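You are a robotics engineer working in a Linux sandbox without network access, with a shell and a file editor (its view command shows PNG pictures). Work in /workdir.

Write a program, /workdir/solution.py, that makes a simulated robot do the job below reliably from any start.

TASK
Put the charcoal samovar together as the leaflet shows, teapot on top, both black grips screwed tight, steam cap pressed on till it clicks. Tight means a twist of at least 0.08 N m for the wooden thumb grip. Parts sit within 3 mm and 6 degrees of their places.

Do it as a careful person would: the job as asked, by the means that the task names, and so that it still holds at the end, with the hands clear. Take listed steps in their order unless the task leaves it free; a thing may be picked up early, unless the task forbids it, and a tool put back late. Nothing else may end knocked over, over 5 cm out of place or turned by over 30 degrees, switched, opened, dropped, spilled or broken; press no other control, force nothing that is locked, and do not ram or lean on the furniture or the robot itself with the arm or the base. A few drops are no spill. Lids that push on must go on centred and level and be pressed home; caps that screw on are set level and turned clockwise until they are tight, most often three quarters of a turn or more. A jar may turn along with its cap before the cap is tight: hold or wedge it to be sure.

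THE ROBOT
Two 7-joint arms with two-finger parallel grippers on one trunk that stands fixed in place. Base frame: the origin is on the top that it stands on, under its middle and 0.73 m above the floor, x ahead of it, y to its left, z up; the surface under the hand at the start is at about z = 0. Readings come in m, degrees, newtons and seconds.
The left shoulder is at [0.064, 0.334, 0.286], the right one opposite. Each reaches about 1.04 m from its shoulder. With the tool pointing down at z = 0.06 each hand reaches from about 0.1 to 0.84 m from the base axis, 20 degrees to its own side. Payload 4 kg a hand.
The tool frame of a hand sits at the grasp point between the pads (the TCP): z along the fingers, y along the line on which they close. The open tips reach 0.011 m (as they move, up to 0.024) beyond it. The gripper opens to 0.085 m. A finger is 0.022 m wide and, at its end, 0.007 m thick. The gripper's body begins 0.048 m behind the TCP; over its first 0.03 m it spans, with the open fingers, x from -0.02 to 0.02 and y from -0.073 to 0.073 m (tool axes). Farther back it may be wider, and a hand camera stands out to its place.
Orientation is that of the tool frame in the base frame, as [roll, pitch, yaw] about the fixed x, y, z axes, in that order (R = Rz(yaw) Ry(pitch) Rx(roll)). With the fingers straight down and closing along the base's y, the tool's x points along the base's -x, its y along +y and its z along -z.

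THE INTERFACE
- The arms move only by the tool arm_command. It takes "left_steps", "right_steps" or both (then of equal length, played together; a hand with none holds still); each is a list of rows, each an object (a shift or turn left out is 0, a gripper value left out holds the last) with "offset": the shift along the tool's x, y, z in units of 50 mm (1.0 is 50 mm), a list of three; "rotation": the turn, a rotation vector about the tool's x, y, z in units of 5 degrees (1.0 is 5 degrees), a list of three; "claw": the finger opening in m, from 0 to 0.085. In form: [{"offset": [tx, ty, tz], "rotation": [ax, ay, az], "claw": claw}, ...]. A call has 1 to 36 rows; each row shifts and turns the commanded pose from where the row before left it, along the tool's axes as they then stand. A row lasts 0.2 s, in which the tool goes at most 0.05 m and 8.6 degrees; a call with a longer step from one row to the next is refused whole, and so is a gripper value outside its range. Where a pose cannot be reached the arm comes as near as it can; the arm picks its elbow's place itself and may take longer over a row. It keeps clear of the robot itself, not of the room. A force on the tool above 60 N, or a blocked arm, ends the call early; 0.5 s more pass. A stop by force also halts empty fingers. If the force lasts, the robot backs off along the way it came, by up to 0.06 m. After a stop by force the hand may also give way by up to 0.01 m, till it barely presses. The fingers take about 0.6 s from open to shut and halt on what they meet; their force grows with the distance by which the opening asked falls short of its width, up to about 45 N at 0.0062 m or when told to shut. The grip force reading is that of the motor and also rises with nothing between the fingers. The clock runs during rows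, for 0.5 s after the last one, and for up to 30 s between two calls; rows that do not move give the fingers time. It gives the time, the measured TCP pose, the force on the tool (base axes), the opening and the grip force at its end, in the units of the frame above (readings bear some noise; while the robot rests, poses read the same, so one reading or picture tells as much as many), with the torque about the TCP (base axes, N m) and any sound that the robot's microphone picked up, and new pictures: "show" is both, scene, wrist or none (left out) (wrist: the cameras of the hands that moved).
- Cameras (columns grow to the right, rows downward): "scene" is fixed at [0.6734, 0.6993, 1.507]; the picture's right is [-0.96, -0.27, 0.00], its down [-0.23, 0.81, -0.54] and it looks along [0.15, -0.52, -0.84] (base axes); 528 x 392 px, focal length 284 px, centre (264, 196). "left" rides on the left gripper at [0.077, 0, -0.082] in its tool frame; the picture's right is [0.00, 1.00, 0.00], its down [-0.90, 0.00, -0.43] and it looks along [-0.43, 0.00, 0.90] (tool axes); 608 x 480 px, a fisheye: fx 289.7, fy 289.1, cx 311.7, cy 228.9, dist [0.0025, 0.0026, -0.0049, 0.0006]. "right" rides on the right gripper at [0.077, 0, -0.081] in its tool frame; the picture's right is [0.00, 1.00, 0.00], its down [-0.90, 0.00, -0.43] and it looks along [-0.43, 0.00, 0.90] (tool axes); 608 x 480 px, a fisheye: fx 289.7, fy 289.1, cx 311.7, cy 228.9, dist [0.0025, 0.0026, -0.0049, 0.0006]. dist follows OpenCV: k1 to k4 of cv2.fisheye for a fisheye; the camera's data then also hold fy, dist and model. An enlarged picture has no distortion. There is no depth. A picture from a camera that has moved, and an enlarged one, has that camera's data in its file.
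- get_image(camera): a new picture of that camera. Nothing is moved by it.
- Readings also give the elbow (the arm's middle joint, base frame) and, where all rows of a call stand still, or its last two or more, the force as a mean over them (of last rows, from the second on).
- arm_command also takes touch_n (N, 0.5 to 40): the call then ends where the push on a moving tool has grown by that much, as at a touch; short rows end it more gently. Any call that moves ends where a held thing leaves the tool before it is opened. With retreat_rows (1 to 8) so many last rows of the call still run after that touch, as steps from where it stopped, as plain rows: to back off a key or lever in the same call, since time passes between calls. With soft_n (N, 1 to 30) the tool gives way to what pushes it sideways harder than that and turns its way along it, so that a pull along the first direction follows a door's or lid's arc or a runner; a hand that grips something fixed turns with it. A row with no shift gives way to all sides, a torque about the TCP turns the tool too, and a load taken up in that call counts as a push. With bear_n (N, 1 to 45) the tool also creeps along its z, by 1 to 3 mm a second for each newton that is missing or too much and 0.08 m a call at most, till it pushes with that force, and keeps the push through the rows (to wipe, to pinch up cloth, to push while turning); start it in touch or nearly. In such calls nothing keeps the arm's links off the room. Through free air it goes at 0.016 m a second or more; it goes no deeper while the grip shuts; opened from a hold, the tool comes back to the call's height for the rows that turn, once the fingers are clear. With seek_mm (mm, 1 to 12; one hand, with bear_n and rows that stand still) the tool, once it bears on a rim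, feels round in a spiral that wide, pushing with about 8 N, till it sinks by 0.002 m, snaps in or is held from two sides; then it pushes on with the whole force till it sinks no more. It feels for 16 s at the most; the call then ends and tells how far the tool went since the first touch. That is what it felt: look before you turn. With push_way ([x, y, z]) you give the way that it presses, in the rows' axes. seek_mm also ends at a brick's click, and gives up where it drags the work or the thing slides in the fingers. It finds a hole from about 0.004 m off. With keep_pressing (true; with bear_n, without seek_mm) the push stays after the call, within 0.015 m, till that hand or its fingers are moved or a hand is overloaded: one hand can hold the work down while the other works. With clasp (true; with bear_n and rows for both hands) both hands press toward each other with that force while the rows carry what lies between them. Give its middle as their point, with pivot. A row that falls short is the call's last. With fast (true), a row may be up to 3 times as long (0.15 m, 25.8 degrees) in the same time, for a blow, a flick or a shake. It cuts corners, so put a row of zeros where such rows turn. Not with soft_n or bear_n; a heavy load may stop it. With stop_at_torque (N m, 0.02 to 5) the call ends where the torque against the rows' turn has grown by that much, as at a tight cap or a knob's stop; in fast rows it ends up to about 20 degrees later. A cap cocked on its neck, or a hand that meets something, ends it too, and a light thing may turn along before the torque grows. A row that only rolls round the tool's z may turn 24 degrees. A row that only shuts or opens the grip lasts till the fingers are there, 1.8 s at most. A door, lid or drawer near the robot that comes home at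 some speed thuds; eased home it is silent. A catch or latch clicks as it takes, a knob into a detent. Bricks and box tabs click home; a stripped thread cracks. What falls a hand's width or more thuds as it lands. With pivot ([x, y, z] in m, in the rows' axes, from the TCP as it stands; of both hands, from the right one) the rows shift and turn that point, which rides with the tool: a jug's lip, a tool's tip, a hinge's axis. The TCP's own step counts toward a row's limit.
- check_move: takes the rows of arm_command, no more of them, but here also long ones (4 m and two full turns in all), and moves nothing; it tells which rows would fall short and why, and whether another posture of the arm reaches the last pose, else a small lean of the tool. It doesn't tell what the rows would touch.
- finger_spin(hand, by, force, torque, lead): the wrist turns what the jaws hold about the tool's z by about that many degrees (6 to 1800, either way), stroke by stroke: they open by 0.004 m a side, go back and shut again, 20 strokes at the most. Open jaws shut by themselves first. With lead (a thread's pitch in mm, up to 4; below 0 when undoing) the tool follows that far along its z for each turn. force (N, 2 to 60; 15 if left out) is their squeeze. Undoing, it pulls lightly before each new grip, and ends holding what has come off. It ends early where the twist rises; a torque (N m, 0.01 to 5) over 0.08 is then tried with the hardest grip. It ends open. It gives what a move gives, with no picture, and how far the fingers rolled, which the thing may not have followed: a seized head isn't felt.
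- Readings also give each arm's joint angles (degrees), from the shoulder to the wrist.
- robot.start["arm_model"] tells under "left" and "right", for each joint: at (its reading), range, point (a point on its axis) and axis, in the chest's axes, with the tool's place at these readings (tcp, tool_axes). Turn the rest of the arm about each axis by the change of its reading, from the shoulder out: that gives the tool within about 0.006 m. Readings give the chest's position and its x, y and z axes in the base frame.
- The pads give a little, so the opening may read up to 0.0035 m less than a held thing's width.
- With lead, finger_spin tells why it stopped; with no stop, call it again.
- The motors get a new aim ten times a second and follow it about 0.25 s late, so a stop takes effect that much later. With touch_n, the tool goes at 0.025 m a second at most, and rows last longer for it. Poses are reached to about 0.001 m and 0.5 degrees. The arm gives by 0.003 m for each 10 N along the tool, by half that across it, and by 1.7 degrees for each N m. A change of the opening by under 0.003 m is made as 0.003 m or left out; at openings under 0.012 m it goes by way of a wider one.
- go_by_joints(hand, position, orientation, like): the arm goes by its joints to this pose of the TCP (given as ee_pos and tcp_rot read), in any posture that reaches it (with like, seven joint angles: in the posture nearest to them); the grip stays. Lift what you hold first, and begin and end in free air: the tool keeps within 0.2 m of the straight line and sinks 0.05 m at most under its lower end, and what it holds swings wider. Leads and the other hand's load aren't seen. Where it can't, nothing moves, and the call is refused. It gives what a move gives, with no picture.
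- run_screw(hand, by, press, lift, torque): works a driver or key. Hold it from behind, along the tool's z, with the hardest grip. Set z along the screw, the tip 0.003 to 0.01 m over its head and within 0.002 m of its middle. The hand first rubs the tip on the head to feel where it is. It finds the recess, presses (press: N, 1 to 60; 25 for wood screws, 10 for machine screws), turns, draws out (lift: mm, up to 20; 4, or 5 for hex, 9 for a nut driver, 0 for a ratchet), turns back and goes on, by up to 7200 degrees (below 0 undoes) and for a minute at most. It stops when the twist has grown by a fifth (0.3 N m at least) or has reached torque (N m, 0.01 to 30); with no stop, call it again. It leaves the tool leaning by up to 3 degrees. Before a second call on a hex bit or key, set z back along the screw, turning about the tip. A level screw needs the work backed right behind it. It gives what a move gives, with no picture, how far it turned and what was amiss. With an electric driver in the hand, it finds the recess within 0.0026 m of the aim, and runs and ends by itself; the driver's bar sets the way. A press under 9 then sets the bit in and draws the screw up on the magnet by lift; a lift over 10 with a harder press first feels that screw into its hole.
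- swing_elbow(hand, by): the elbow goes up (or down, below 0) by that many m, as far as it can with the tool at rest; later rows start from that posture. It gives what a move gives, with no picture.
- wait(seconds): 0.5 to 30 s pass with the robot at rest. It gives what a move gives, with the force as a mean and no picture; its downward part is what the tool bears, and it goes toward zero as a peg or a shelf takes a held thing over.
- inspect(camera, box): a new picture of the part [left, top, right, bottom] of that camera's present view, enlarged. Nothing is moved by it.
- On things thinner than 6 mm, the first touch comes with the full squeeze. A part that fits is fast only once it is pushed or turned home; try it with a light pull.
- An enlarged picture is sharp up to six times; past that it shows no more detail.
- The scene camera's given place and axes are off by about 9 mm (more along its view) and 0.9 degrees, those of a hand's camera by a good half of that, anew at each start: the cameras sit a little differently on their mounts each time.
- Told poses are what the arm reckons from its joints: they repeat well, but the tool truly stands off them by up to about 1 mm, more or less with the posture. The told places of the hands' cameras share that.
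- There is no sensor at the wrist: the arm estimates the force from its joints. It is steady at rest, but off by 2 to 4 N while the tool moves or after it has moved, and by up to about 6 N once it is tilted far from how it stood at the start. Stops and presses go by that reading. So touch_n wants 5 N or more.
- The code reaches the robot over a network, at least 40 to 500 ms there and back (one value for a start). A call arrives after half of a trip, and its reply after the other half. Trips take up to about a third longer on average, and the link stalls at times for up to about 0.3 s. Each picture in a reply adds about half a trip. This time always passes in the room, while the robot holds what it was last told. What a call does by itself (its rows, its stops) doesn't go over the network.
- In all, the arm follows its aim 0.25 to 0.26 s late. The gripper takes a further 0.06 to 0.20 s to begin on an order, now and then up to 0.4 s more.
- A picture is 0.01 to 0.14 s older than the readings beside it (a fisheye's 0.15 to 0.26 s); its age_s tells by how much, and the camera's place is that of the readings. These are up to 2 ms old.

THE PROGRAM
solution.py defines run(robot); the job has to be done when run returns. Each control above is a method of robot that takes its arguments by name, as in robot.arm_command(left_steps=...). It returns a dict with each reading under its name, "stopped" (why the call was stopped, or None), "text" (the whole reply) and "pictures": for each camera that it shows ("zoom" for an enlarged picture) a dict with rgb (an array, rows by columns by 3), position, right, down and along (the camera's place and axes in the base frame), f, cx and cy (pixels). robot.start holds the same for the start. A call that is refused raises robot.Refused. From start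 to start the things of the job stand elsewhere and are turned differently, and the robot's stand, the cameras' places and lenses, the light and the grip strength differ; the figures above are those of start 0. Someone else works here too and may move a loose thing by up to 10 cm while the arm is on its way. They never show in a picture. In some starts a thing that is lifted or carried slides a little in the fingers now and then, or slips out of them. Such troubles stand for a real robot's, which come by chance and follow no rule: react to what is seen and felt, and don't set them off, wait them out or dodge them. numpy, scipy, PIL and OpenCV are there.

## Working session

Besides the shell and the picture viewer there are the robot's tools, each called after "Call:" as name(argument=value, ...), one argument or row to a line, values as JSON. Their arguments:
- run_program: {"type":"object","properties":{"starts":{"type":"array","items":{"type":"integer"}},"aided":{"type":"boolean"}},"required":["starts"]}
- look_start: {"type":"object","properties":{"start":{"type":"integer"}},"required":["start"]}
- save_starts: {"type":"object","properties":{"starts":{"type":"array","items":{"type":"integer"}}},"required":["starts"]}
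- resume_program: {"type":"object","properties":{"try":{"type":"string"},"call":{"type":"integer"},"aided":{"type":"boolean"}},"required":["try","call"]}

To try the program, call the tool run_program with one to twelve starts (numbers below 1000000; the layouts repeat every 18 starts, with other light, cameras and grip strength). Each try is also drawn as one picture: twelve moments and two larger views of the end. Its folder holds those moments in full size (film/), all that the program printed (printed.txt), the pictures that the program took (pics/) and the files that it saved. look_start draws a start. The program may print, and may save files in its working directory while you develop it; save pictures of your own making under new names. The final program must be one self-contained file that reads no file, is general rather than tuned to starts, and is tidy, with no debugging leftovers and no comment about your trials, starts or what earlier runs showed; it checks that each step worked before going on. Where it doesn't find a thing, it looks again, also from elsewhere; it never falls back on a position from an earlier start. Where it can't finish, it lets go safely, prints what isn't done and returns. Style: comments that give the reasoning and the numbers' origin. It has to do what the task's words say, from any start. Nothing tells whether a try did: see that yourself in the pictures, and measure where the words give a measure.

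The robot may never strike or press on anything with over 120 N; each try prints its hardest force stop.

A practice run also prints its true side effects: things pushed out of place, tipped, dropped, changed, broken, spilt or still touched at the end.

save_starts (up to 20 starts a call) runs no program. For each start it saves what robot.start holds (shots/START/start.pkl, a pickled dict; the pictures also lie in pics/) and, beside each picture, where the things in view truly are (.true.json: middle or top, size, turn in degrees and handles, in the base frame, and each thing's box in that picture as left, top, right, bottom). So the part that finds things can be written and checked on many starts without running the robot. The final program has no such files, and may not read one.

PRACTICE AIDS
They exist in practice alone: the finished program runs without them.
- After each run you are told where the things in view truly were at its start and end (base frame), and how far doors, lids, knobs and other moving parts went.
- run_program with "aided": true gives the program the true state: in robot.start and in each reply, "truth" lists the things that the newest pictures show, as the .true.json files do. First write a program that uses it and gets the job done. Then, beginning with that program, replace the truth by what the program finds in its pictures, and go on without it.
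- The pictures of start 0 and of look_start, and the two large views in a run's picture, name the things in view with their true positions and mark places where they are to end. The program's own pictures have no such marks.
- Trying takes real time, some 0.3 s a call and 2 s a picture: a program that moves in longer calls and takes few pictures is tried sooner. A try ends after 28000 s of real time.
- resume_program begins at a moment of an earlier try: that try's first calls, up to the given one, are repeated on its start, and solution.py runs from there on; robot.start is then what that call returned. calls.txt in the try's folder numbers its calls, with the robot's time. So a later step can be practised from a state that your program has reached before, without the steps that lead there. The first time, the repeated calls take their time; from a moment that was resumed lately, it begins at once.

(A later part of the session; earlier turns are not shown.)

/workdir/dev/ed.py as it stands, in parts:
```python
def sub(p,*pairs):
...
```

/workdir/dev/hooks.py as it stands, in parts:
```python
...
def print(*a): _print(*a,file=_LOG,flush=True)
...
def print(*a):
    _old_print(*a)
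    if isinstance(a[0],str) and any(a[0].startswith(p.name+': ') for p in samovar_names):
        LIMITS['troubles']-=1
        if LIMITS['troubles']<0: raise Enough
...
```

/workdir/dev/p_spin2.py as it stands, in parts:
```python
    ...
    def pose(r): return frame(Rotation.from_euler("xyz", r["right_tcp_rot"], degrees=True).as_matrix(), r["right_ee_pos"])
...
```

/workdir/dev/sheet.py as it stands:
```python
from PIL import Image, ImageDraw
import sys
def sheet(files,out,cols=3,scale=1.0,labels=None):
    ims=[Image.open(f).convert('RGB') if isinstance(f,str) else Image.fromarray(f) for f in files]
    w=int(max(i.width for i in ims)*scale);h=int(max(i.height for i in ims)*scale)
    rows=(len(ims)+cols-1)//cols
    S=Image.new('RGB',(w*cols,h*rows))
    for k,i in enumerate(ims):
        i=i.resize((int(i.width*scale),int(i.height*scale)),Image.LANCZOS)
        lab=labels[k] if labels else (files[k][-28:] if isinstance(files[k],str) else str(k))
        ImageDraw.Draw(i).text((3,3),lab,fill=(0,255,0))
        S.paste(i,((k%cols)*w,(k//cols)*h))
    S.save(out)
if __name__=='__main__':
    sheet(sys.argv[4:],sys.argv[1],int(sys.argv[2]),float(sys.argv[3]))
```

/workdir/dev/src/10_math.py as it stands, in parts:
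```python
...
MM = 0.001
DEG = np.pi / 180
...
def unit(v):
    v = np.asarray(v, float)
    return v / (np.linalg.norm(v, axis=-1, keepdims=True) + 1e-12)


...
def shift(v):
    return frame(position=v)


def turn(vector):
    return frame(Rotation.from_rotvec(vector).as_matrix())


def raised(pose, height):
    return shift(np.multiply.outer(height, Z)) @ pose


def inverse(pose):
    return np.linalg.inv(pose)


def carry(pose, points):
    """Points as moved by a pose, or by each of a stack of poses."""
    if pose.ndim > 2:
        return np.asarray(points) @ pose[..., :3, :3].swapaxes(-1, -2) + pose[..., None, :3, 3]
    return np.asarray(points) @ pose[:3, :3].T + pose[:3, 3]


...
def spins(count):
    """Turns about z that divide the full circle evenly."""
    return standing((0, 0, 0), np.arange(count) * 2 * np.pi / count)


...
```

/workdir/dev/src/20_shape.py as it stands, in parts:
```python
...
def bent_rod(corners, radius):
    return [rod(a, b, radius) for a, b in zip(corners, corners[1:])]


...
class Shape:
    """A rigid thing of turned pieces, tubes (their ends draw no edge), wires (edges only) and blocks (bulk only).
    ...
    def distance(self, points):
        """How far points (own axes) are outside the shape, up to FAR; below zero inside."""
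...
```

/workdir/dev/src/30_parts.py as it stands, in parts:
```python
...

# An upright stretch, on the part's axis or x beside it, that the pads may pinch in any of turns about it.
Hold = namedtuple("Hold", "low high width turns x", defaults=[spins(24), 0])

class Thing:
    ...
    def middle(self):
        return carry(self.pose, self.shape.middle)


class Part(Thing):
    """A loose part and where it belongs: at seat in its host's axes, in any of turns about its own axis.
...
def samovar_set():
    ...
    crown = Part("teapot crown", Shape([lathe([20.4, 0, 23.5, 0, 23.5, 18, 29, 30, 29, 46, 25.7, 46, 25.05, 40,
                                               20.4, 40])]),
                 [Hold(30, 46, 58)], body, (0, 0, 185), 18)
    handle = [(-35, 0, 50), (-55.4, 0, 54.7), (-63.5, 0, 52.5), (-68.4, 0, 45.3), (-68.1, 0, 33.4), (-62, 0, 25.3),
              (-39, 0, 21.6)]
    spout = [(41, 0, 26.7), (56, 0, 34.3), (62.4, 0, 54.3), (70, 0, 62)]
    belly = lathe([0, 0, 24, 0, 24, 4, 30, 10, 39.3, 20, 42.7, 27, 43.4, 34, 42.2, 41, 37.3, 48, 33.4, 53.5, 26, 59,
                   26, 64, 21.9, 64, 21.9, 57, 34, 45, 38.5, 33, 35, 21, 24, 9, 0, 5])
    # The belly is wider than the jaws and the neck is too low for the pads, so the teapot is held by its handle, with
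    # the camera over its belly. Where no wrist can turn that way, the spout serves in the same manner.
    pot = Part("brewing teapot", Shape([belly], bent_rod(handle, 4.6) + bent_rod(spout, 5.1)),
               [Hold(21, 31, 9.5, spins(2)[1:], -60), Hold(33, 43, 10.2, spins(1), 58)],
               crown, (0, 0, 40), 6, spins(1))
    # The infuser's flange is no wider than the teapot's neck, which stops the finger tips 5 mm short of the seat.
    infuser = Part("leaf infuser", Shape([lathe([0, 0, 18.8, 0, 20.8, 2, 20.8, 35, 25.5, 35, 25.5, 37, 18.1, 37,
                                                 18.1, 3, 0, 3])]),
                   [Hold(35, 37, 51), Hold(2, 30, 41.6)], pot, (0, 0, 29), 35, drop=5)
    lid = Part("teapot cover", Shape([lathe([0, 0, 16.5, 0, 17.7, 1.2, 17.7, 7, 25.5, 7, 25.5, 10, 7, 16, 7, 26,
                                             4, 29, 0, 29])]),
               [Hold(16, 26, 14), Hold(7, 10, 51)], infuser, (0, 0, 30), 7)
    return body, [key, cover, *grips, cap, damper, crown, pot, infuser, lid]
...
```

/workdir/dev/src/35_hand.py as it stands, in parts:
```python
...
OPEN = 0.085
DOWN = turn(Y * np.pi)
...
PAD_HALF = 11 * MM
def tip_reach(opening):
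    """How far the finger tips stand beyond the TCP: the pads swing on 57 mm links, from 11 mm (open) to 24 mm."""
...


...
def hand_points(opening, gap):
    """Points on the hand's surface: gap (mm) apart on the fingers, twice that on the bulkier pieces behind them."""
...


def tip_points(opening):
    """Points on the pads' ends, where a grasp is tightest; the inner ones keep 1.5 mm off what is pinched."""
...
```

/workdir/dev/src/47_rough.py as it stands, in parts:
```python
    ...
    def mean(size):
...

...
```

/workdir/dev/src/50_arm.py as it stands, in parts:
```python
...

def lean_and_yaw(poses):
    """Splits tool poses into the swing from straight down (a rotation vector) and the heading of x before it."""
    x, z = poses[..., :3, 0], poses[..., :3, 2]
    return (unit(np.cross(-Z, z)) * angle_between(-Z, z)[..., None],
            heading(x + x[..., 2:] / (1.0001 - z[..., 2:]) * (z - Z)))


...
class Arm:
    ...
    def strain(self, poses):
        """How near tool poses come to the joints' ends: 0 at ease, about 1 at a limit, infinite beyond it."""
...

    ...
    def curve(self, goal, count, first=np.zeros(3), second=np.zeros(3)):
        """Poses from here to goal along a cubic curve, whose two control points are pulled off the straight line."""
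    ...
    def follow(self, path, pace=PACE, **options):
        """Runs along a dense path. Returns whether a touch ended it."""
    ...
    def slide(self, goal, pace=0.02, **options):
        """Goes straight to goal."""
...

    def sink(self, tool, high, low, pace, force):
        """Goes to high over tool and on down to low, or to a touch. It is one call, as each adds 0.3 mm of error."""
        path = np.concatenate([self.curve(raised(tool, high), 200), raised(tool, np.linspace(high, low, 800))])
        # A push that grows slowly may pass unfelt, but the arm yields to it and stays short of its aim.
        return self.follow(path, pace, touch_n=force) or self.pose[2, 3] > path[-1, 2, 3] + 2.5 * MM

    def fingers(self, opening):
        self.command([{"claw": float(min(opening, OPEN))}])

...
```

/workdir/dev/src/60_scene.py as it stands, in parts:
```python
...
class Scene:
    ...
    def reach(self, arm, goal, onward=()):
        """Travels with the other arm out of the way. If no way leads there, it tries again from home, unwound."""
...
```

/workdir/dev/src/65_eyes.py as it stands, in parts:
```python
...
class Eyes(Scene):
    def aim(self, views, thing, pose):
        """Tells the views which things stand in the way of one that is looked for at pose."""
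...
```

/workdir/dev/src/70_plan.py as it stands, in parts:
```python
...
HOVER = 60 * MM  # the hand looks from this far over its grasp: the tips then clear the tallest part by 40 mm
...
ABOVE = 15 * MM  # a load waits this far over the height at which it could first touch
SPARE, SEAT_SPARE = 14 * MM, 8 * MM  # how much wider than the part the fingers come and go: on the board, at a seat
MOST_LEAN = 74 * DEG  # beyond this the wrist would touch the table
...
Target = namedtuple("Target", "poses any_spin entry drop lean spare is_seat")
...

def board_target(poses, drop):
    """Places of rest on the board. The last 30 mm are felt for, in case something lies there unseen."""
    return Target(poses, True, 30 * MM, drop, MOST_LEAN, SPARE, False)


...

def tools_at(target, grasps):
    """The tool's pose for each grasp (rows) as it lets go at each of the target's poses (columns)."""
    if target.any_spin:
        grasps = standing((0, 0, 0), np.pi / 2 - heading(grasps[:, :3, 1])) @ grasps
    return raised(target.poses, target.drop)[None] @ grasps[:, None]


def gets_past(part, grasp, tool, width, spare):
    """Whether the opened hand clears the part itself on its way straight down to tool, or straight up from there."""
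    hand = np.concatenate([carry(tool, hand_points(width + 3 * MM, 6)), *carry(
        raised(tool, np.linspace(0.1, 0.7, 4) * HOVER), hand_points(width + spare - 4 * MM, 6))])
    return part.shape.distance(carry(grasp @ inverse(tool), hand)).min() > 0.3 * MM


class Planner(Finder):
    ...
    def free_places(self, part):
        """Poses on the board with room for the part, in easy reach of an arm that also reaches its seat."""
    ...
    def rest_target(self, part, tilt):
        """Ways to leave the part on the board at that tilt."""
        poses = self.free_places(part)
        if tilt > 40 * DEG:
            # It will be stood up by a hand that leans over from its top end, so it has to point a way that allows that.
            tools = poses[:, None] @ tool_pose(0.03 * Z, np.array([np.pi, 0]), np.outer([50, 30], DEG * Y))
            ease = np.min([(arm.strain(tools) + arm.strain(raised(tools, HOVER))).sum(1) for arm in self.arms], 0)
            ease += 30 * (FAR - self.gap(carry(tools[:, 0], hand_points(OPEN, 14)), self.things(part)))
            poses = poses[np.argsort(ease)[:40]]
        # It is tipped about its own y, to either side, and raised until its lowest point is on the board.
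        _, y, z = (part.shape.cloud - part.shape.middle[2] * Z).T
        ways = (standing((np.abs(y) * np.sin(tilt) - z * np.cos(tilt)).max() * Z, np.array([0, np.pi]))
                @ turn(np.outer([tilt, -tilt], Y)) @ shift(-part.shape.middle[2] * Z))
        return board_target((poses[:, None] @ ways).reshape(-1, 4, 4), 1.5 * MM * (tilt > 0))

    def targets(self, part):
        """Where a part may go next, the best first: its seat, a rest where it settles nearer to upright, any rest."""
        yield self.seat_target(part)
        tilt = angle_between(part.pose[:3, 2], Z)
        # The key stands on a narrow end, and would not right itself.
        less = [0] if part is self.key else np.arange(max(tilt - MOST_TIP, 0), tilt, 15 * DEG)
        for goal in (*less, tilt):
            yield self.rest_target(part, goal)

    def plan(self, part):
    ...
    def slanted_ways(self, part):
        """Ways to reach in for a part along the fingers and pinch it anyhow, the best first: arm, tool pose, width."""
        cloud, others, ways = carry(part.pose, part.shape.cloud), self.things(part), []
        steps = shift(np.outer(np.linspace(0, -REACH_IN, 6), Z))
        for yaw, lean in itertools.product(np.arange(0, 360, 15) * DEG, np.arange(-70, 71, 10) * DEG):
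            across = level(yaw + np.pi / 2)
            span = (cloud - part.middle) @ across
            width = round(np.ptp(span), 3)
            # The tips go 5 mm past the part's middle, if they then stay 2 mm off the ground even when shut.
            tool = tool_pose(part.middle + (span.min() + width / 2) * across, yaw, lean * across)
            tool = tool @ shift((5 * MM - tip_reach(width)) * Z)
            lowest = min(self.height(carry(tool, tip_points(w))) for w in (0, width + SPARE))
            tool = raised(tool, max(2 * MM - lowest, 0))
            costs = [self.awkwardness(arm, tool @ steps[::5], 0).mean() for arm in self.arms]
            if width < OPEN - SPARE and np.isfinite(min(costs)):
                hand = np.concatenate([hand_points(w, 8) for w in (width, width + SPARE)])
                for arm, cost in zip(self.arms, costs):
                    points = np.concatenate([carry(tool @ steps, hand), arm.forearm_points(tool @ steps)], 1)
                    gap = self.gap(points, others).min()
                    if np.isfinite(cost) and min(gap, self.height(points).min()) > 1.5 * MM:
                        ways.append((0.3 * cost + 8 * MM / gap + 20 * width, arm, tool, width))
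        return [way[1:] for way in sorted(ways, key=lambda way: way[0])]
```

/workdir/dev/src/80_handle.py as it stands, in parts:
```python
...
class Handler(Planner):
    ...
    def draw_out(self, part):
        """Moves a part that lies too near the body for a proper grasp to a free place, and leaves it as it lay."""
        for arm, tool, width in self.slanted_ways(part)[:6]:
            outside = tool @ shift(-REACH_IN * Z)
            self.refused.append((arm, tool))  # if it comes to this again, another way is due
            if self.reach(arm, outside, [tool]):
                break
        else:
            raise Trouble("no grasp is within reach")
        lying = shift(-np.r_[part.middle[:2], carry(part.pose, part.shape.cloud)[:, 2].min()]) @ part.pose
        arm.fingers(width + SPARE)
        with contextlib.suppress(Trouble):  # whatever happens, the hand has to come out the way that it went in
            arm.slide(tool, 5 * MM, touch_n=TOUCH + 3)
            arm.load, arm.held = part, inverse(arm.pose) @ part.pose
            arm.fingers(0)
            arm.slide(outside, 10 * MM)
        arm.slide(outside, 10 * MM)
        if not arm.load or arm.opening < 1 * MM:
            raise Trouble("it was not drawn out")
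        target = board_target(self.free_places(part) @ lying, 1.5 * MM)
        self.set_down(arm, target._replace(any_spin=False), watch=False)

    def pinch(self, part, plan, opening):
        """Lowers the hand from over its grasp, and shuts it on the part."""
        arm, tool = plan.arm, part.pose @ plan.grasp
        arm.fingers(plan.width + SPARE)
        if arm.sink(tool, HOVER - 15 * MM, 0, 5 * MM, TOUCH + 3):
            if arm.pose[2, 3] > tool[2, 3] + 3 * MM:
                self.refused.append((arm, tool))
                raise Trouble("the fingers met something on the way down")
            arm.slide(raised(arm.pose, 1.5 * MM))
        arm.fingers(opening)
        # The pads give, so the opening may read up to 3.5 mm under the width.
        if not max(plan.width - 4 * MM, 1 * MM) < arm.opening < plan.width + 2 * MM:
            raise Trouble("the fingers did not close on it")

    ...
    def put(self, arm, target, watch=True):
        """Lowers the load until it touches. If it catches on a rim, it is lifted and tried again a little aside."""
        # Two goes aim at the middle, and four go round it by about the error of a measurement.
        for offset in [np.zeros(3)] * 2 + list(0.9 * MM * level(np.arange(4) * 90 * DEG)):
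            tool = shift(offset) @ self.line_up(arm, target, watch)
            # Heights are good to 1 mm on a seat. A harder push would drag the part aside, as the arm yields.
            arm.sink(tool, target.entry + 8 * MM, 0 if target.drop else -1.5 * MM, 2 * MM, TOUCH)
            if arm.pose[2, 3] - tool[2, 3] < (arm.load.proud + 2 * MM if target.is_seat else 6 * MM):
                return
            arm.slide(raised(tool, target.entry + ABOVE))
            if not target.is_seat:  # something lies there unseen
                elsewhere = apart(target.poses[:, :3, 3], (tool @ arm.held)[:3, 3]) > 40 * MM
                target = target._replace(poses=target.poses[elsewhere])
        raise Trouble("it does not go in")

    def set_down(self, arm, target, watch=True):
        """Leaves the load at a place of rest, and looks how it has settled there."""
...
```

View /workdir/viz/tip.png

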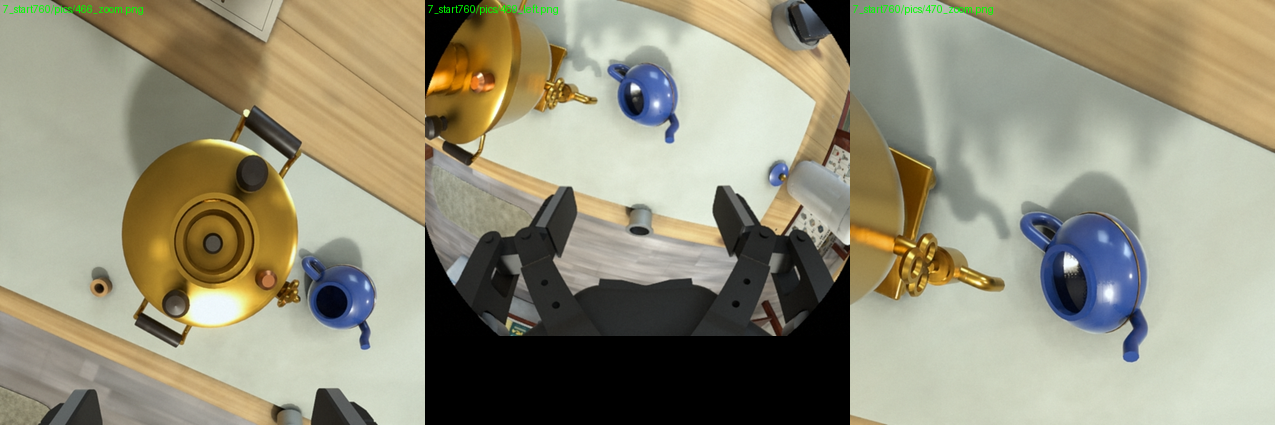

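```bash
cd /workdir && for d in runs/04[0-9]_* runs/05[0-9]_* runs/03[4-9]_*; do for f in printed.txt log.txt; do [ -f $d/$f ] && grep -H -E "^[a-z ]+: .*(left the tool|not seen in the fingers|did not close)" $d/$f | cut -c1-150; done; done; cat dev/t28.py; cat dev/dv.py | head -60
```

```text
runs/040_start1/log.txt:tap key: the right arm was stopped (stopped in row 5 (right hand): the held thing left the tool; the commanded pose is now the
runs/040_start10/log.txt:chimney damper: the fingers did not close on it
runs/040_start12/log.txt:chimney damper: the right arm was stopped (stopped in row 5 (right hand): the held thing left the tool; the commanded pose is
runs/040_start12/log.txt:teapot crown: the right arm was stopped (stopped in row 4 (right hand): the held thing left the tool; the commanded pose is n
runs/041_start16/log.txt:left thumb grip: the right arm was stopped (stopped in row 8 (right hand): the held thing left the tool; the commanded pose i
runs/041_start6/log.txt:teapot crown: the fingers did not close on it
runs/043_start16/log.txt:chimney damper: the fingers did not close on it
runs/043_start16/log.txt:brewing teapot: the right arm was stopped (stopped in row 7 (right hand): the held thing left the tool; the commanded pose is
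runs/044_start115/log.txt:tap key: the right arm was stopped (stopped in row 8 (right hand): the held thing left the tool; the commanded pose is now t
runs/044_start116/log.txt:steam cap: the fingers did not close on it
runs/046_start366/printed.txt:steam cap: the right arm was stopped (stopped in row 4 (right hand): the held thing left the tool; the commanded pose is
runs/046_start366/printed.txt:teapot cover: the left arm was stopped (stopped in row 12 (left hand): the held thing left the tool; the commanded pose 
runs/046_start367/printed.txt:chimney damper: the fingers did not close on it
runs/046_start369/printed.txt:tap key: the right arm was stopped (stopped in row 4 (right hand): the held thing left the tool; the commanded pose is n
runs/046_start369/printed.txt:right thumb grip: the fingers did not close on it
runs/046_start371/printed.txt:ring cover: the right arm was stopped (stopped in row 7 (right hand): the held thing left the tool; the commanded pose i
runs/046_start371/printed.txt:ring cover: the right arm was stopped (stopped in row 6 (right hand): the held thing left the tool; the commanded pose i
runs/046_start371/printed.txt:left thumb grip: the right arm was stopped (stopped in row 5 (right hand): the held thing left the tool; the commanded p
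runs/054_start727/printed.txt:teapot cover: the fingers did not close on it
runs/054_start732/printed.txt:right thumb grip: the right arm was stopped (stopped in row 7 (right hand): the held thing left the tool; the commanded 
runs/054_start735/printed.txt:left thumb grip: the right arm was stopped (stopped in row 10 (right hand): the held thing left the tool; the commanded 
runs/054_start735/printed.txt:chimney damper: the right arm was stopped (stopped in row 7 (right hand): the held thing left the tool; the commanded po
runs/054_start735/printed.txt:chimney damper: the right arm was stopped (stopped in row 6 (right hand): the held thing left the tool; the commanded po
runs/054_start736/printed.txt:chimney damper: the fingers did not close on it
runs/057_start738/printed.txt:left thumb grip: the right arm was stopped (stopped in row 18 (right hand): the held thing left the tool; the commanded 
runs/057_start742/printed.txt:left thumb grip: the fingers did not close on it
runs/057_start742/printed.txt:chimney damper: the right arm was stopped (stopped in row 6 (right hand): the held thing left the tool; the commanded po
runs/057_start749/printed.txt:left thumb grip: the right arm was stopped (stopped in row 10 (right hand): the held thing left the tool; the commanded 
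runs/057_start749/printed.txt:right thumb grip: the right arm was stopped (stopped in row 5 (right hand): the held thing left the tool; the commanded 
runs/057_start749/printed.txt:steam cap: the right arm was stopped (stopped in row 9 (right hand): the held thing left the tool; the commanded pose is
runs/057_start749/printed.txt:brewing teapot: the right arm was stopped (stopped in row 8 (right hand): the held thing left the tool; the commanded po
runs/057_start760/printed.txt:brewing teapot: the left arm was stopped (stopped in row 7 (left hand): the held thing left the tool; the commanded pose
runs/034_start2/log.txt:steam cap: the right arm was stopped (stopped in row 14 (right hand): the held thing left the tool; the commanded pose is now 
# Monte Carlo of the planner chain for parts that lie anyhow
exec(open('dev/dv.py').read())
class R: pass
def rests(p):
    c=p.shape.cloud-p.shape.middle
    if p.name=='tap key': return [turn(X*a*DEG) for a in (100.5,-100.5)]
    a=np.arange(10,181); h=np.array([-carry(turn(Y*t*DEG),c)[:,2].min() for t in a]); h=np.r_[h,h[-2]]
    return [turn(Y*a[i]*DEG) for i in range(1,len(a)) if h[i]<h[i-1] and h[i]<=h[i+1] and h[i]<=h[max(0,i-8):i+9].min()]
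rng=np.random.default_rng(int(sys.argv[1])); names=sys.argv[3:]
for it in range(int(sys.argv[2])):
    n=int(rng.choice([0,1,2,3,4,5,6,7,8,9,10,11,12,13,15,16,17]))
    r=R(); r.start=pickle.load(open('shots/%d/start.pkl'%n,'rb'))
    S=Job(r); seed(S,truth(n))
    for a in S.arms: a.pose=a.home
    if S.leaflet.pose is None: S.leaflet.pose=dict(pickle.load(open(sorted(glob.glob('runs/01[67]_start%d/*spot.pkl'%n))[0],'rb'))['things'])['leaflet']
    odd=pickle.load(open('viz/odd.pkl','rb')).get(n,{})
    S.peg.pose=odd['peg'][0] if 'peg' in odd else standing((*S.key.pose[:2,3],BOARD_TOP)) if S.key.pose is not None else None
    for p in S.parts:
        if p.pose is not None and not p.large and (not names or any(k in p.name for k in names)) and p.name[:5]!='right':
            R_=rests(p); w=R_[rng.integers(len(R_))] if p.name=='tap key' or rng.random()<.5 else np.eye(4)
            while 1:
                pos=S.body.pose[:3,3]*(1,1,0)+rng.uniform(.06,.135)*level(rng.uniform(0,7)); P=standing(pos,rng.uniform(0,7))@w@shift(-p.shape.middle)
                P=raised(P,-S.height(carry(P,p.shape.cloud)))
                if S.gap(carry(P,p.shape.cloud),S.things(p))>1*MM and .15<pos[0]<.72: break
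            p.pose=P; s='%2d %-14s tilt %3.0f b%4.0f a%4.0f d%3.0f:'%(n,p.name[-14:],angle_between(P[:3,2],Z)/DEG,heading(carry(inverse(S.body.pose),pos))/DEG,heading(pos-S.body.pose[:3,3])/DEG,apart(pos,S.body.pose[:3,3])*1e3); t0=time.time()
            for k in range(7):
                pl=S.plan(p)
                if not pl:
                    t1=time.time(); W=S.slanted_ways(p); s+=' DRAW(%d ways %.0fs)'%(len(W),time.time()-t1)
                    for a,T,w in W[:6]:
                        out=T@shift(-REACH_IN*Z)
                        if next(S.route(a,out),None) is not None: break
                    else: s+=' NO WAY'; break
                    a.pose=out; a.load=p; a.held=inverse(T)@p.pose; a.opening=w
                    tg=Target(S.free_places(p)@shift(-p.middle*(1,1,0)-S.ground(p.middle)*Z)@p.pose,False,30*MM,1.5*MM,MOST_LEAN,SPARE,False)
                    try: G=S.tool_for(a,tg)
                    except Trouble: s+=' NO REST'; a.load=None; a.pose=a.home; a.opening=OPEN; break
                    s+=' %s%.0f w%.0f%s'%(a.side[0],lean_of(T)/DEG,w*1e3,'' if next(S.route(a,raised(G,45*MM)),None) is not None else ' NO ROUTE')
                    p.pose=raised(G@a.held,-1.5*MM); a.load=None; a.pose=a.home; a.opening=OPEN; continue
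                a=pl.arm; T=p.pose@pl.grasp
                a.pose=raised(T,HOVER); a.load=p; a.opening=pl.width
                a.held=shift(rng.normal(0,.6*MM,3)*(1,.3,1))@inverse(pl.grasp)
                try: G=S.tool_for(a,pl.target)
                except Trouble: s+=' (held?)'; a.held=inverse(pl.grasp); G=S.tool_for(a,pl.target)
                s+=' %s%.0f>%.0f w%.0f c%.1f'%(a.side[0],lean_of(T)/DEG,lean_of(G)/DEG,pl.width*1e3,pl.cost)
                a.load=None; a.pose=a.home; a.opening=OPEN
                if pl.target.is_seat: s+=' SEAT'; break
                P=G@a.held; tl=angle_between(P[:3,2],Z)
                if p.name=='teapot cover' and tl<85*DEG: tl=0
                if p.name!='tap key' and tl>20*DEG:
                    t=min((angle_between(w[:3,2],Z) for w in R_),key=lambda t:abs(t-tl)); m=carry(P,p.shape.middle)
                    if t<179*DEG: P=shift(m)@turn(unit(np.cross(Z,P[:3,2]))*(t-tl))@shift(-m)@P
                elif tl<=20*DEG: P=upright(P,0)
                p.pose=raised(P,-S.height(carry(P,p.shape.cloud))); s+='[%.0f]'%(angle_between(p.pose[:3,2],Z)/DEG)
            else: s+=' LOOP'
            print(s,'%.0fs'%(time.time()-t0),flush=True)
        p.pose=p.seats()[0]; p.mounted=True
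import pickle,sys,glob,json,time,os
sys.path.insert(0,'/workdir/dev')
from sheet import sheet
for _f in sorted(glob.glob('/workdir/dev/src/*.py')): exec(compile(open(_f).read(),_f,'exec'))
np.set_printoptions(precision=4, suppress=True, linewidth=200)
def loadpic(f): return pickle.load(open(f,'rb'))['pictures']['zoom']
def draw(view,shape,pose,im=None,sp=5,col=None):
    im=view.rgb.copy() if im is None else im
    p,px,ac,l,o=view.outline(shape,inverse(view.camera)@pose,sp)
    if len(p):
        s,off=view.crossings(px,ac,3); g=(s*np.exp(-.5*off**2)).max(1)
        for q,k in zip(px,g): cv2.circle(im,(int(q[0]*8),int(q[1]*8)),8,col or ((0,255,0) if k>.4 else (255,0,255)),-1,cv2.LINE_AA,3)
    return im
def pp(T): return '%s ax %s yaw %.1f'%(np.round(T[:3,3]*1e3,2),np.round(T[:3,2],3),heading(T[:3,0])/DEG)
def tri(obs):
    A=np.zeros((3,3));b=np.zeros(3)
    for v,u in obs:
        d=unit(v.camera[:3,:3]@np.r_[(np.array(u)-v.centre)/v.f,1]); M=np.eye(3)-np.outer(d,d); A+=M; b+=M@v.camera[:3,3]
    return np.linalg.solve(A,b)
def loadview(f):
    d=pickle.load(open(f,'rb')); T=d['told']
    v=View(dict(rgb=cv2.imdecode(d['png'],1),right=T[:3,0],down=T[:3,1],along=T[:3,2],position=T[:3,3],f=d['f'],cx=d['centre'][0]+.5,cy=d['centre'][1]+.5))
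    v.dist=d.get('dist'); v.scale=d.get('scale',v.scale); v.camera=d['camera']; v.free=cv2.imdecode(d['free'],0); v.d=d; v.name=os.path.basename(f)[:-4]
    return v
def LV(run,n): return loadview(glob.glob('/workdir/runs/%03d_*/%03d_*.pkl'%(run,n))[0])
def fishview(pic,fix=np.eye(4)):
    v=View(pic,fix); hide_hand(v,OPEN); return v
def truth(n): return json.load(open('/workdir/shots/%d/pics/000_scene.true.json'%(n%18)))['things']
exec(open('/workdir/dev/truthscene.py').read())
```

```bash
cd /workdir && cat dev/ed.py && grep -n "raised(" dev/src/*.py && cat dev/e34.py dev/truthscene.py | head -80
```

```text
def sub(p,*pairs):
    p=p if '/' in p else 'dev/src/'+p; s=open(p).read()
    for a,b in pairs:
        if isinstance(a,tuple):
            i=s.index(a[0]); j=s.index(a[1],i) if a[1] else len(s); s=s[:i]+b+s[j:]
        else:
            assert s.count(a)==1,(p,a,s.count(a)); s=s.replace(a,b)
    open(p,'w').write(s)
dev/src/10_math.py:54:def raised(pose, height):
dev/src/50_arm.py:137:        path = np.concatenate([self.curve(raised(tool, high), 200), raised(tool, np.linspace(high, low, 800))])
dev/src/70_plan.py:57:    return raised(target.poses, target.drop)[None] @ grasps[:, None]
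dev/src/70_plan.py:63:        raised(tool, np.linspace(0.1, 0.7, 4) * HOVER), hand_points(width + spare - 4 * MM, 6))])
dev/src/70_plan.py:74:        cost = (arm.strain(tools) + arm.strain(raised(tools, lift))) / 2 + (lean_of(tools) / (35 * DEG)) ** 2
dev/src/70_plan.py:87:                                     *carry(raised(tool, np.linspace(0, lift, steps)), hand_points(wide, spacing))])
dev/src/70_plan.py:176:            ease = np.min([(arm.strain(tools) + arm.strain(raised(tools, HOVER))).sum(1) for arm in self.arms], 0)
dev/src/70_plan.py:209:            tool = raised(tool, max(2 * MM - lowest, 0))
dev/src/80_handle.py:17:            if not self.reach(plan.arm, raised(tool, HOVER), [tool]):
dev/src/80_handle.py:57:            arm.slide(raised(arm.pose, 1.5 * MM))
dev/src/80_handle.py:69:        arm.slide(raised(arm.pose, HOVER), 15 * MM)
dev/src/80_handle.py:79:        arm.slide(raised(arm.pose, HOVER))
dev/src/80_handle.py:112:        over = raised(self.tool_for(arm, self.seat_target(part)), part.entry + ABOVE)
dev/src/80_handle.py:128:            if not self.reach(arm, raised(tool, target.entry + ABOVE), [tool]):
dev/src/80_handle.py:146:            arm.slide(raised(tool, target.entry + ABOVE))
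dev/src/80_handle.py:157:        part.pose = raised(part.pose, -target.drop)
dev/src/80_handle.py:164:            arm.slide(raised(arm.pose, 30 * MM))
dev/src/90_job.py:80:        part.pose = raised(part.pose, -part.drop)
dev/src/90_job.py:94:            if np.isfinite(cost) and self.reach(arm, raised(tool, 45 * MM), [tool]):
dev/src/90_job.py:149:        arm.slide(raised(tool, 45 * MM))
dev/src/90_job.py:172:            if plan and self.reach(plan.arm, raised(tool, HOVER), [tool]):
# force the spout hold
_gt=grasp_table
def grasp_table(part):
    t=_gt(part)
    if part.name=='brewing teapot':
        k=t[3]>=100000-500
        t=[c[k] for c in t]
    return t
LIMITS.update(until='leaf infuser')
NAMES={'tap key':'tap key','ring cover':'ring cover','steam cap':'steam cap','chimney damper':'chimney damper','teapot crown':'teapot crown','brewing teapot':'brewing teapot','leaf infuser':'leaf infuser','teapot cover':'teapot cover'}
def truth_pose(t,thing):
    yaw=t['yaw']*DEG; c=np.array(t['centre'])
    if t['name']=='charcoal samovar': return standing(c*[1,1,0]-0.03*level(yaw-np.pi/2)+[0,0,.012],yaw)
    if t['name']=='samovar board': return standing(c*[1,1,0],yaw)
    if t['name']=='samovar leaflet': return standing(c*[1,1,0]+0.0965*level(yaw-np.pi/2),yaw)
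    T=standing(c,yaw)@turn(X*t['tilt']*DEG)@shift(-thing.shape.middle)
    if t['tilt']==0: T[2,3]=round(T[2,3]/.012)*.012
    return T
def seed(scene,truth):
    grips=[p for p in scene.parts if 'grip' in p.name]
    for t in truth:
        n=t['name']
        if n=='wooden thumb grip': th=grips.pop(0)
        else: th={'charcoal samovar':scene.body,'samovar board':scene.board,'samovar leaflet':scene.leaflet,**{p.name:p for p in scene.parts}}.get(n)
        if th: th.pose=truth_pose(t,th)
```

```bash
cd /workdir && export OMP_NUM_THREADS=1 && cat > /tmp/e.py <<'EOF'
exec(open('dev/ed.py').read())
sub('30_parts.py',
('''# An upright stretch, on the part's axis or x beside it, that the pads may pinch in any of turns about it.
Hold = namedtuple("Hold", "low high width turns x", defaults=[spins(24), 0])''',
'''# A stretch along z that the pads may pinch along y, in the axes of any of places, in any of turns about the part's axis.
Hold = namedtuple("Hold", "low high width turns places", defaults=[spins(24), spins(1)])'''),
(('''    # The belly is wider than the jaws and the neck''','''               crown, (0, 0, 40)'''),
'''    # The belly is wider than the jaws and the neck is too low for the pads, so the teapot is held by its handle, or
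    # else by its spout. If it has fallen on its side, one pad goes under its foot and the other on its mouth.
    pot = Part("brewing teapot", Shape([belly], bent_rod(handle, 4.6) + bent_rod(spout, 5.1)),
               [Hold(21, 31, 9.5, spins(1), shift(-60 * MM * X) @ spins(2)),
                Hold(33, 43, 10.2, spins(1), shift(58 * MM * X) @ spins(2)),
                Hold(14, 24, 64, spins(12), shift(32 * MM * Z) @ turn(X * 90 * DEG) @ spins(2))],
'''))
sub('50_arm.py',
('''def lean_and_yaw(poses):''','''def way_out(tools):
    """The way by which a hand comes and goes: straight up, or if one pad is clearly higher, up along the pads."""
    slope = tools[..., 2:3, 1]
    return unit(Z - slope * (np.abs(slope) > 0.1) * tools[..., :3, 1])


def withdrawn(tools, distance):
    return shift(np.expand_dims(distance, -1) * way_out(tools)) @ tools


def lean_and_yaw(poses):'''),
(('''    def sink(self''','''    def fingers('''),
'''    def short_of(self, tool):
        return (self.pose - tool)[:3, 3] @ way_out(tool)

    def sink(self, tool, high, low, pace, force):
        """Goes to high over tool and on down to low, or to a touch. It is one call, as each adds 0.3 mm of error."""
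        path = np.concatenate([self.curve(withdrawn(tool, high), 200), withdrawn(tool, np.linspace(high, low, 800))])
        # A push that grows slowly may pass unfelt, but the arm yields to it and stays short of its aim.
        return self.follow(path, pace, touch_n=force) or self.short_of(path[-1]) > 2.5 * MM

'''))
sub('70_plan.py',
(('''def board_target(''','''def tools_at('''),
'''def board_target(poses, any_spin, drop):
    """Places of rest on the board. The last 30 mm are felt for, in case something lies there unseen."""
    return Target(poses, any_spin, 30 * MM, drop, MOST_LEAN, SPARE, False)


def grasp_table(part):
    """Ways to pinch a part: tool poses in its axes, widths, costs, and families that differ only on the pad."""
    lean, across, deep = (v.ravel() for v in np.meshgrid(np.arange(-170, 181, 10), np.arange(-9, 10, 3) * MM,
                                                         np.arange(-4, 14) * MM))
    table = []
    for number, hold in enumerate(part.holds):
        width = hold.width * MM
        tip = tip_reach(width)
        line = np.outer(np.arange(hold.low + 0.25, hold.high, 0.5), Z * MM)
        tools = (shift(line.mean(0)) @ turn(np.outer(lean * DEG, Y)) @ DOWN
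                 @ shift(np.column_stack([across, 0 * deep, deep - tip])))
        x, _, z = np.moveaxis(carry(inverse(tools), line), -1, 0)
        # bite is the length (mm) of the held stretch that lies on the pad; near the pad's edge it counts less.
        bite = 0.5 * np.clip(np.minimum(PAD_HALF - np.abs(x), tip - z) / (2.5 * MM), 0, 1).sum(1)
        depth = np.where(np.abs(x) < PAD_HALF, tip - z, 0).max(1)
        for place in hold.places:
            room = [part.shape.distance(carry(hold.turns[0] @ place @ tools, tip_points(width) + ahead * Z)
                                        .reshape(-1, 3)).reshape(len(tools), -1).min(1) for ahead in (0, 1 * MM)]
            # The camera rides on the tool's +x side, and cannot see much of what lies on the other.
            in_view = carry(inverse(place @ tools), [part.shape.middle])[:, 0, 0] > -30 * MM
            good = (bite >= min(2.5, 0.9 * (hold.high - hold.low))) & (room[0] > 1 * MM) & in_view
            # All costs are scaled so that 1 is a clear drawback, like a joint at its limit or a lean of 35 degrees.
            # Here these are a short or shallow bite, little room, a pinch off the pad's middle and a second hold.
            cost = (5 / np.clip(bite, 1, 10) + 0.15 * (room[1] < 1 * MM) + 12 * np.abs(across) + 8 * np.abs(deep)
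                    + 1.5 * number + 60 * np.maximum(4.5 * MM - depth, 0))
            for spin in hold.turns:
                table.append((spin @ place @ tools[good], np.full(good.sum(), width), cost[good],
                              1000 * len(table) + lean[good]))
    return [np.concatenate(column) for column in zip(*table)]


'''),
('on its way straight down to tool, or straight up from there.','on its way down to tool, or up from there.'),
('        raised(tool, np.linspace(0.1, 0.7, 4)','        withdrawn(tool, np.linspace(0.1, 0.7, 4)'),
('''        cost = (arm.strain(tools) + arm.strain(raised(tools, lift))) / 2''','''        cost = (arm.strain(tools) + arm.strain(withdrawn(tools, lift))) / 2'''),
('''                                     *carry(raised(tool, np.linspace(0, lift, steps)), hand_points(wide, spacing))])''',
 '''                                     *carry(withdrawn(tool, np.linspace(0, lift, steps)), hand_points(wide, spacing))])'''),
(('''        # It is tipped about its own y, to either side''','''    def targets('''),
'''        # It is tipped to either side and raised until its lowest point is on the board. The teapot has to roll about
        # the line from handle to spout; any other part tips about the line on which the fingers close.
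        rolls = part is self.pot
        _, y, z = (part.shape.cloud - part.shape.middle[2] * Z).T
        ways = (shift((np.abs(y) * np.sin(tilt) - z * np.cos(tilt)).max() * Z) @ turn(tilt * Y) @ spins(4)[rolls::2]
                @ shift(-part.shape.middle[2] * Z))
        return board_target((poses[:, None] @ ways).reshape(-1, 4, 4), not rolls, 1.5 * MM * (tilt > 0))

'''),
('''            width = round(np.ptp(span), 3)
''','''            width = round(np.ptp(span), 3)
            if width > OPEN - SPARE:
                continue
'''),
('if width < OPEN - SPARE and np.isfinite(min(costs)):','if np.isfinite(min(costs)):'))
sub('80_handle.py',
('self.reach(plan.arm, raised(tool, HOVER), [tool])','self.reach(plan.arm, withdrawn(tool, HOVER), [tool])'),
('''        target = board_target(self.free_places(part) @ lying, 1.5 * MM)
        self.set_down(arm, target._replace(any_spin=False), watch=False)''',
'''        self.set_down(arm, board_target(self.free_places(part) @ lying, False, 1.5 * MM), watch=False)'''),
('if arm.pose[2, 3] > tool[2, 3] + 3 * MM:','if arm.short_of(tool) > 3 * MM:'),
('arm.slide(raised(arm.pose, 1.5 * MM))','arm.slide(withdrawn(arm.pose, 1.5 * MM))'),
('arm.slide(raised(arm.pose, HOVER), 15 * MM)','arm.slide(withdrawn(arm.pose, HOVER), 15 * MM)'),
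('arm.slide(raised(arm.pose, HOVER))','arm.slide(withdrawn(arm.pose, HOVER))'),
('self.reach(arm, raised(tool, target.entry + ABOVE), [tool])','self.reach(arm, withdrawn(tool, target.entry + ABOVE), [tool])'),
('if arm.pose[2, 3] - tool[2, 3] < (','if arm.short_of(tool) < ('),
('arm.slide(raised(tool, target.entry + ABOVE))','arm.slide(withdrawn(tool, target.entry + ABOVE))'))
EOF
python /tmp/e.py && cat > /tmp/cmp.py <<'EOF'
import glob,pickle,numpy as np,time
def load(d):
    g={}
    for f in sorted(glob.glob(d+'/*.py')): exec(compile(open(f).read(),f,'exec'),g)
    return g
A=load('dev/src_bak057'); B=load('dev/src')
for p,q in zip(A['samovar_set']()[1],B['samovar_set']()[1]):
    t=time.time(); a=A['grasp_table'](p); t1=time.time(); b=B['grasp_table'](q)
    print(p.name,len(a[0]),len(b[0]),len(np.unique(a[3])),len(np.unique(b[3])),'%.1f %.1f'%(t1-t,time.time()-t1), len(a[0])==len(b[0]) and np.allclose(a[0],b[0]) and np.allclose(a[2],b[2]))
    if p.name=='brewing teapot':
        for w in np.unique(b[1]):
            for k in np.unique((b[3][b[1]==w]+500)//1000)[:3]:
                m=(b[3]+500)//1000==k; print(w,k,np.unique(b[3][m]-1000*k))
EOF
python /tmp/cmp.py
```

```text
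tap key 12262 11976 144 144 0.5 0.5 False
ring cover 42024 42024 864 864 0.2 0.2 True
left thumb grip 77280 77280 864 864 0.1 0.1 True
right thumb grip 77280 77280 864 864 0.1 0.1 True
steam cap 88752 88752 864 864 0.1 0.1 True
chimney damper 83520 83520 1728 1728 0.2 0.2 True
teapot crown 91536 91536 864 864 0.1 0.1 True
brewing teapot 6166 90918 72 968 0.8 2.1 False
0.0095 0 [-170 -160 -150 -140 -130 -120 -110 -100  -90  -80  -70  -60   50   60
   70   80   90  100  110  120  130  140  150  160  170  180]
0.0095 1 [-120 -110 -100  -90  -80  -70  -60  -50  -40  -30  -20  -10    0   10
   20   30   40   50   60   70   80   90  100  110  120  130]
0.010199999999999999 2 [-130 -120 -110 -100  -90  -80  -70  -60  -50  -40  -30  -20  -10    0
   10   20   30   40   50   60   70   80   90  100  110  120]
0.010199999999999999 3 [-170 -160 -150 -140 -130 -120 -110 -100  -90  -80  -70  -60  -50   60
   70   80   90  100  110  120  130  140  150  160  170  180]
0.064 4 [-170 -160 -150 -140 -130 -120 -110 -100  -90  -80  -70  -60  -50  -40
  -30  -20  -10    0   10   20   30   40   50   60   70   80   90  100
  110  120  130  140  150  160  170  180]
0.064 5 [-170 -160 -150 -140 -130 -120 -110 -100  -90  -80  -70  -60  -50  -40
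  -30  -20  -10    0   10   20   30   40   50   60   70   80   90  100
  110  120  130  140  150  160  170  180]
0.064 6 [-170 -160 -150 -140 -130 -120 -110 -100  -90  -80  -70  -60  -50  -40
  -30  -20  -10    0   10   20   30   40   50   60   70   80   90  100
  110  120  130  140  150  160  170  180]
leaf infuser 138000 138000 1728 1728 0.2 0.2 True
teapot cover 83688 83688 1728 1728 0.2 0.2 True
```

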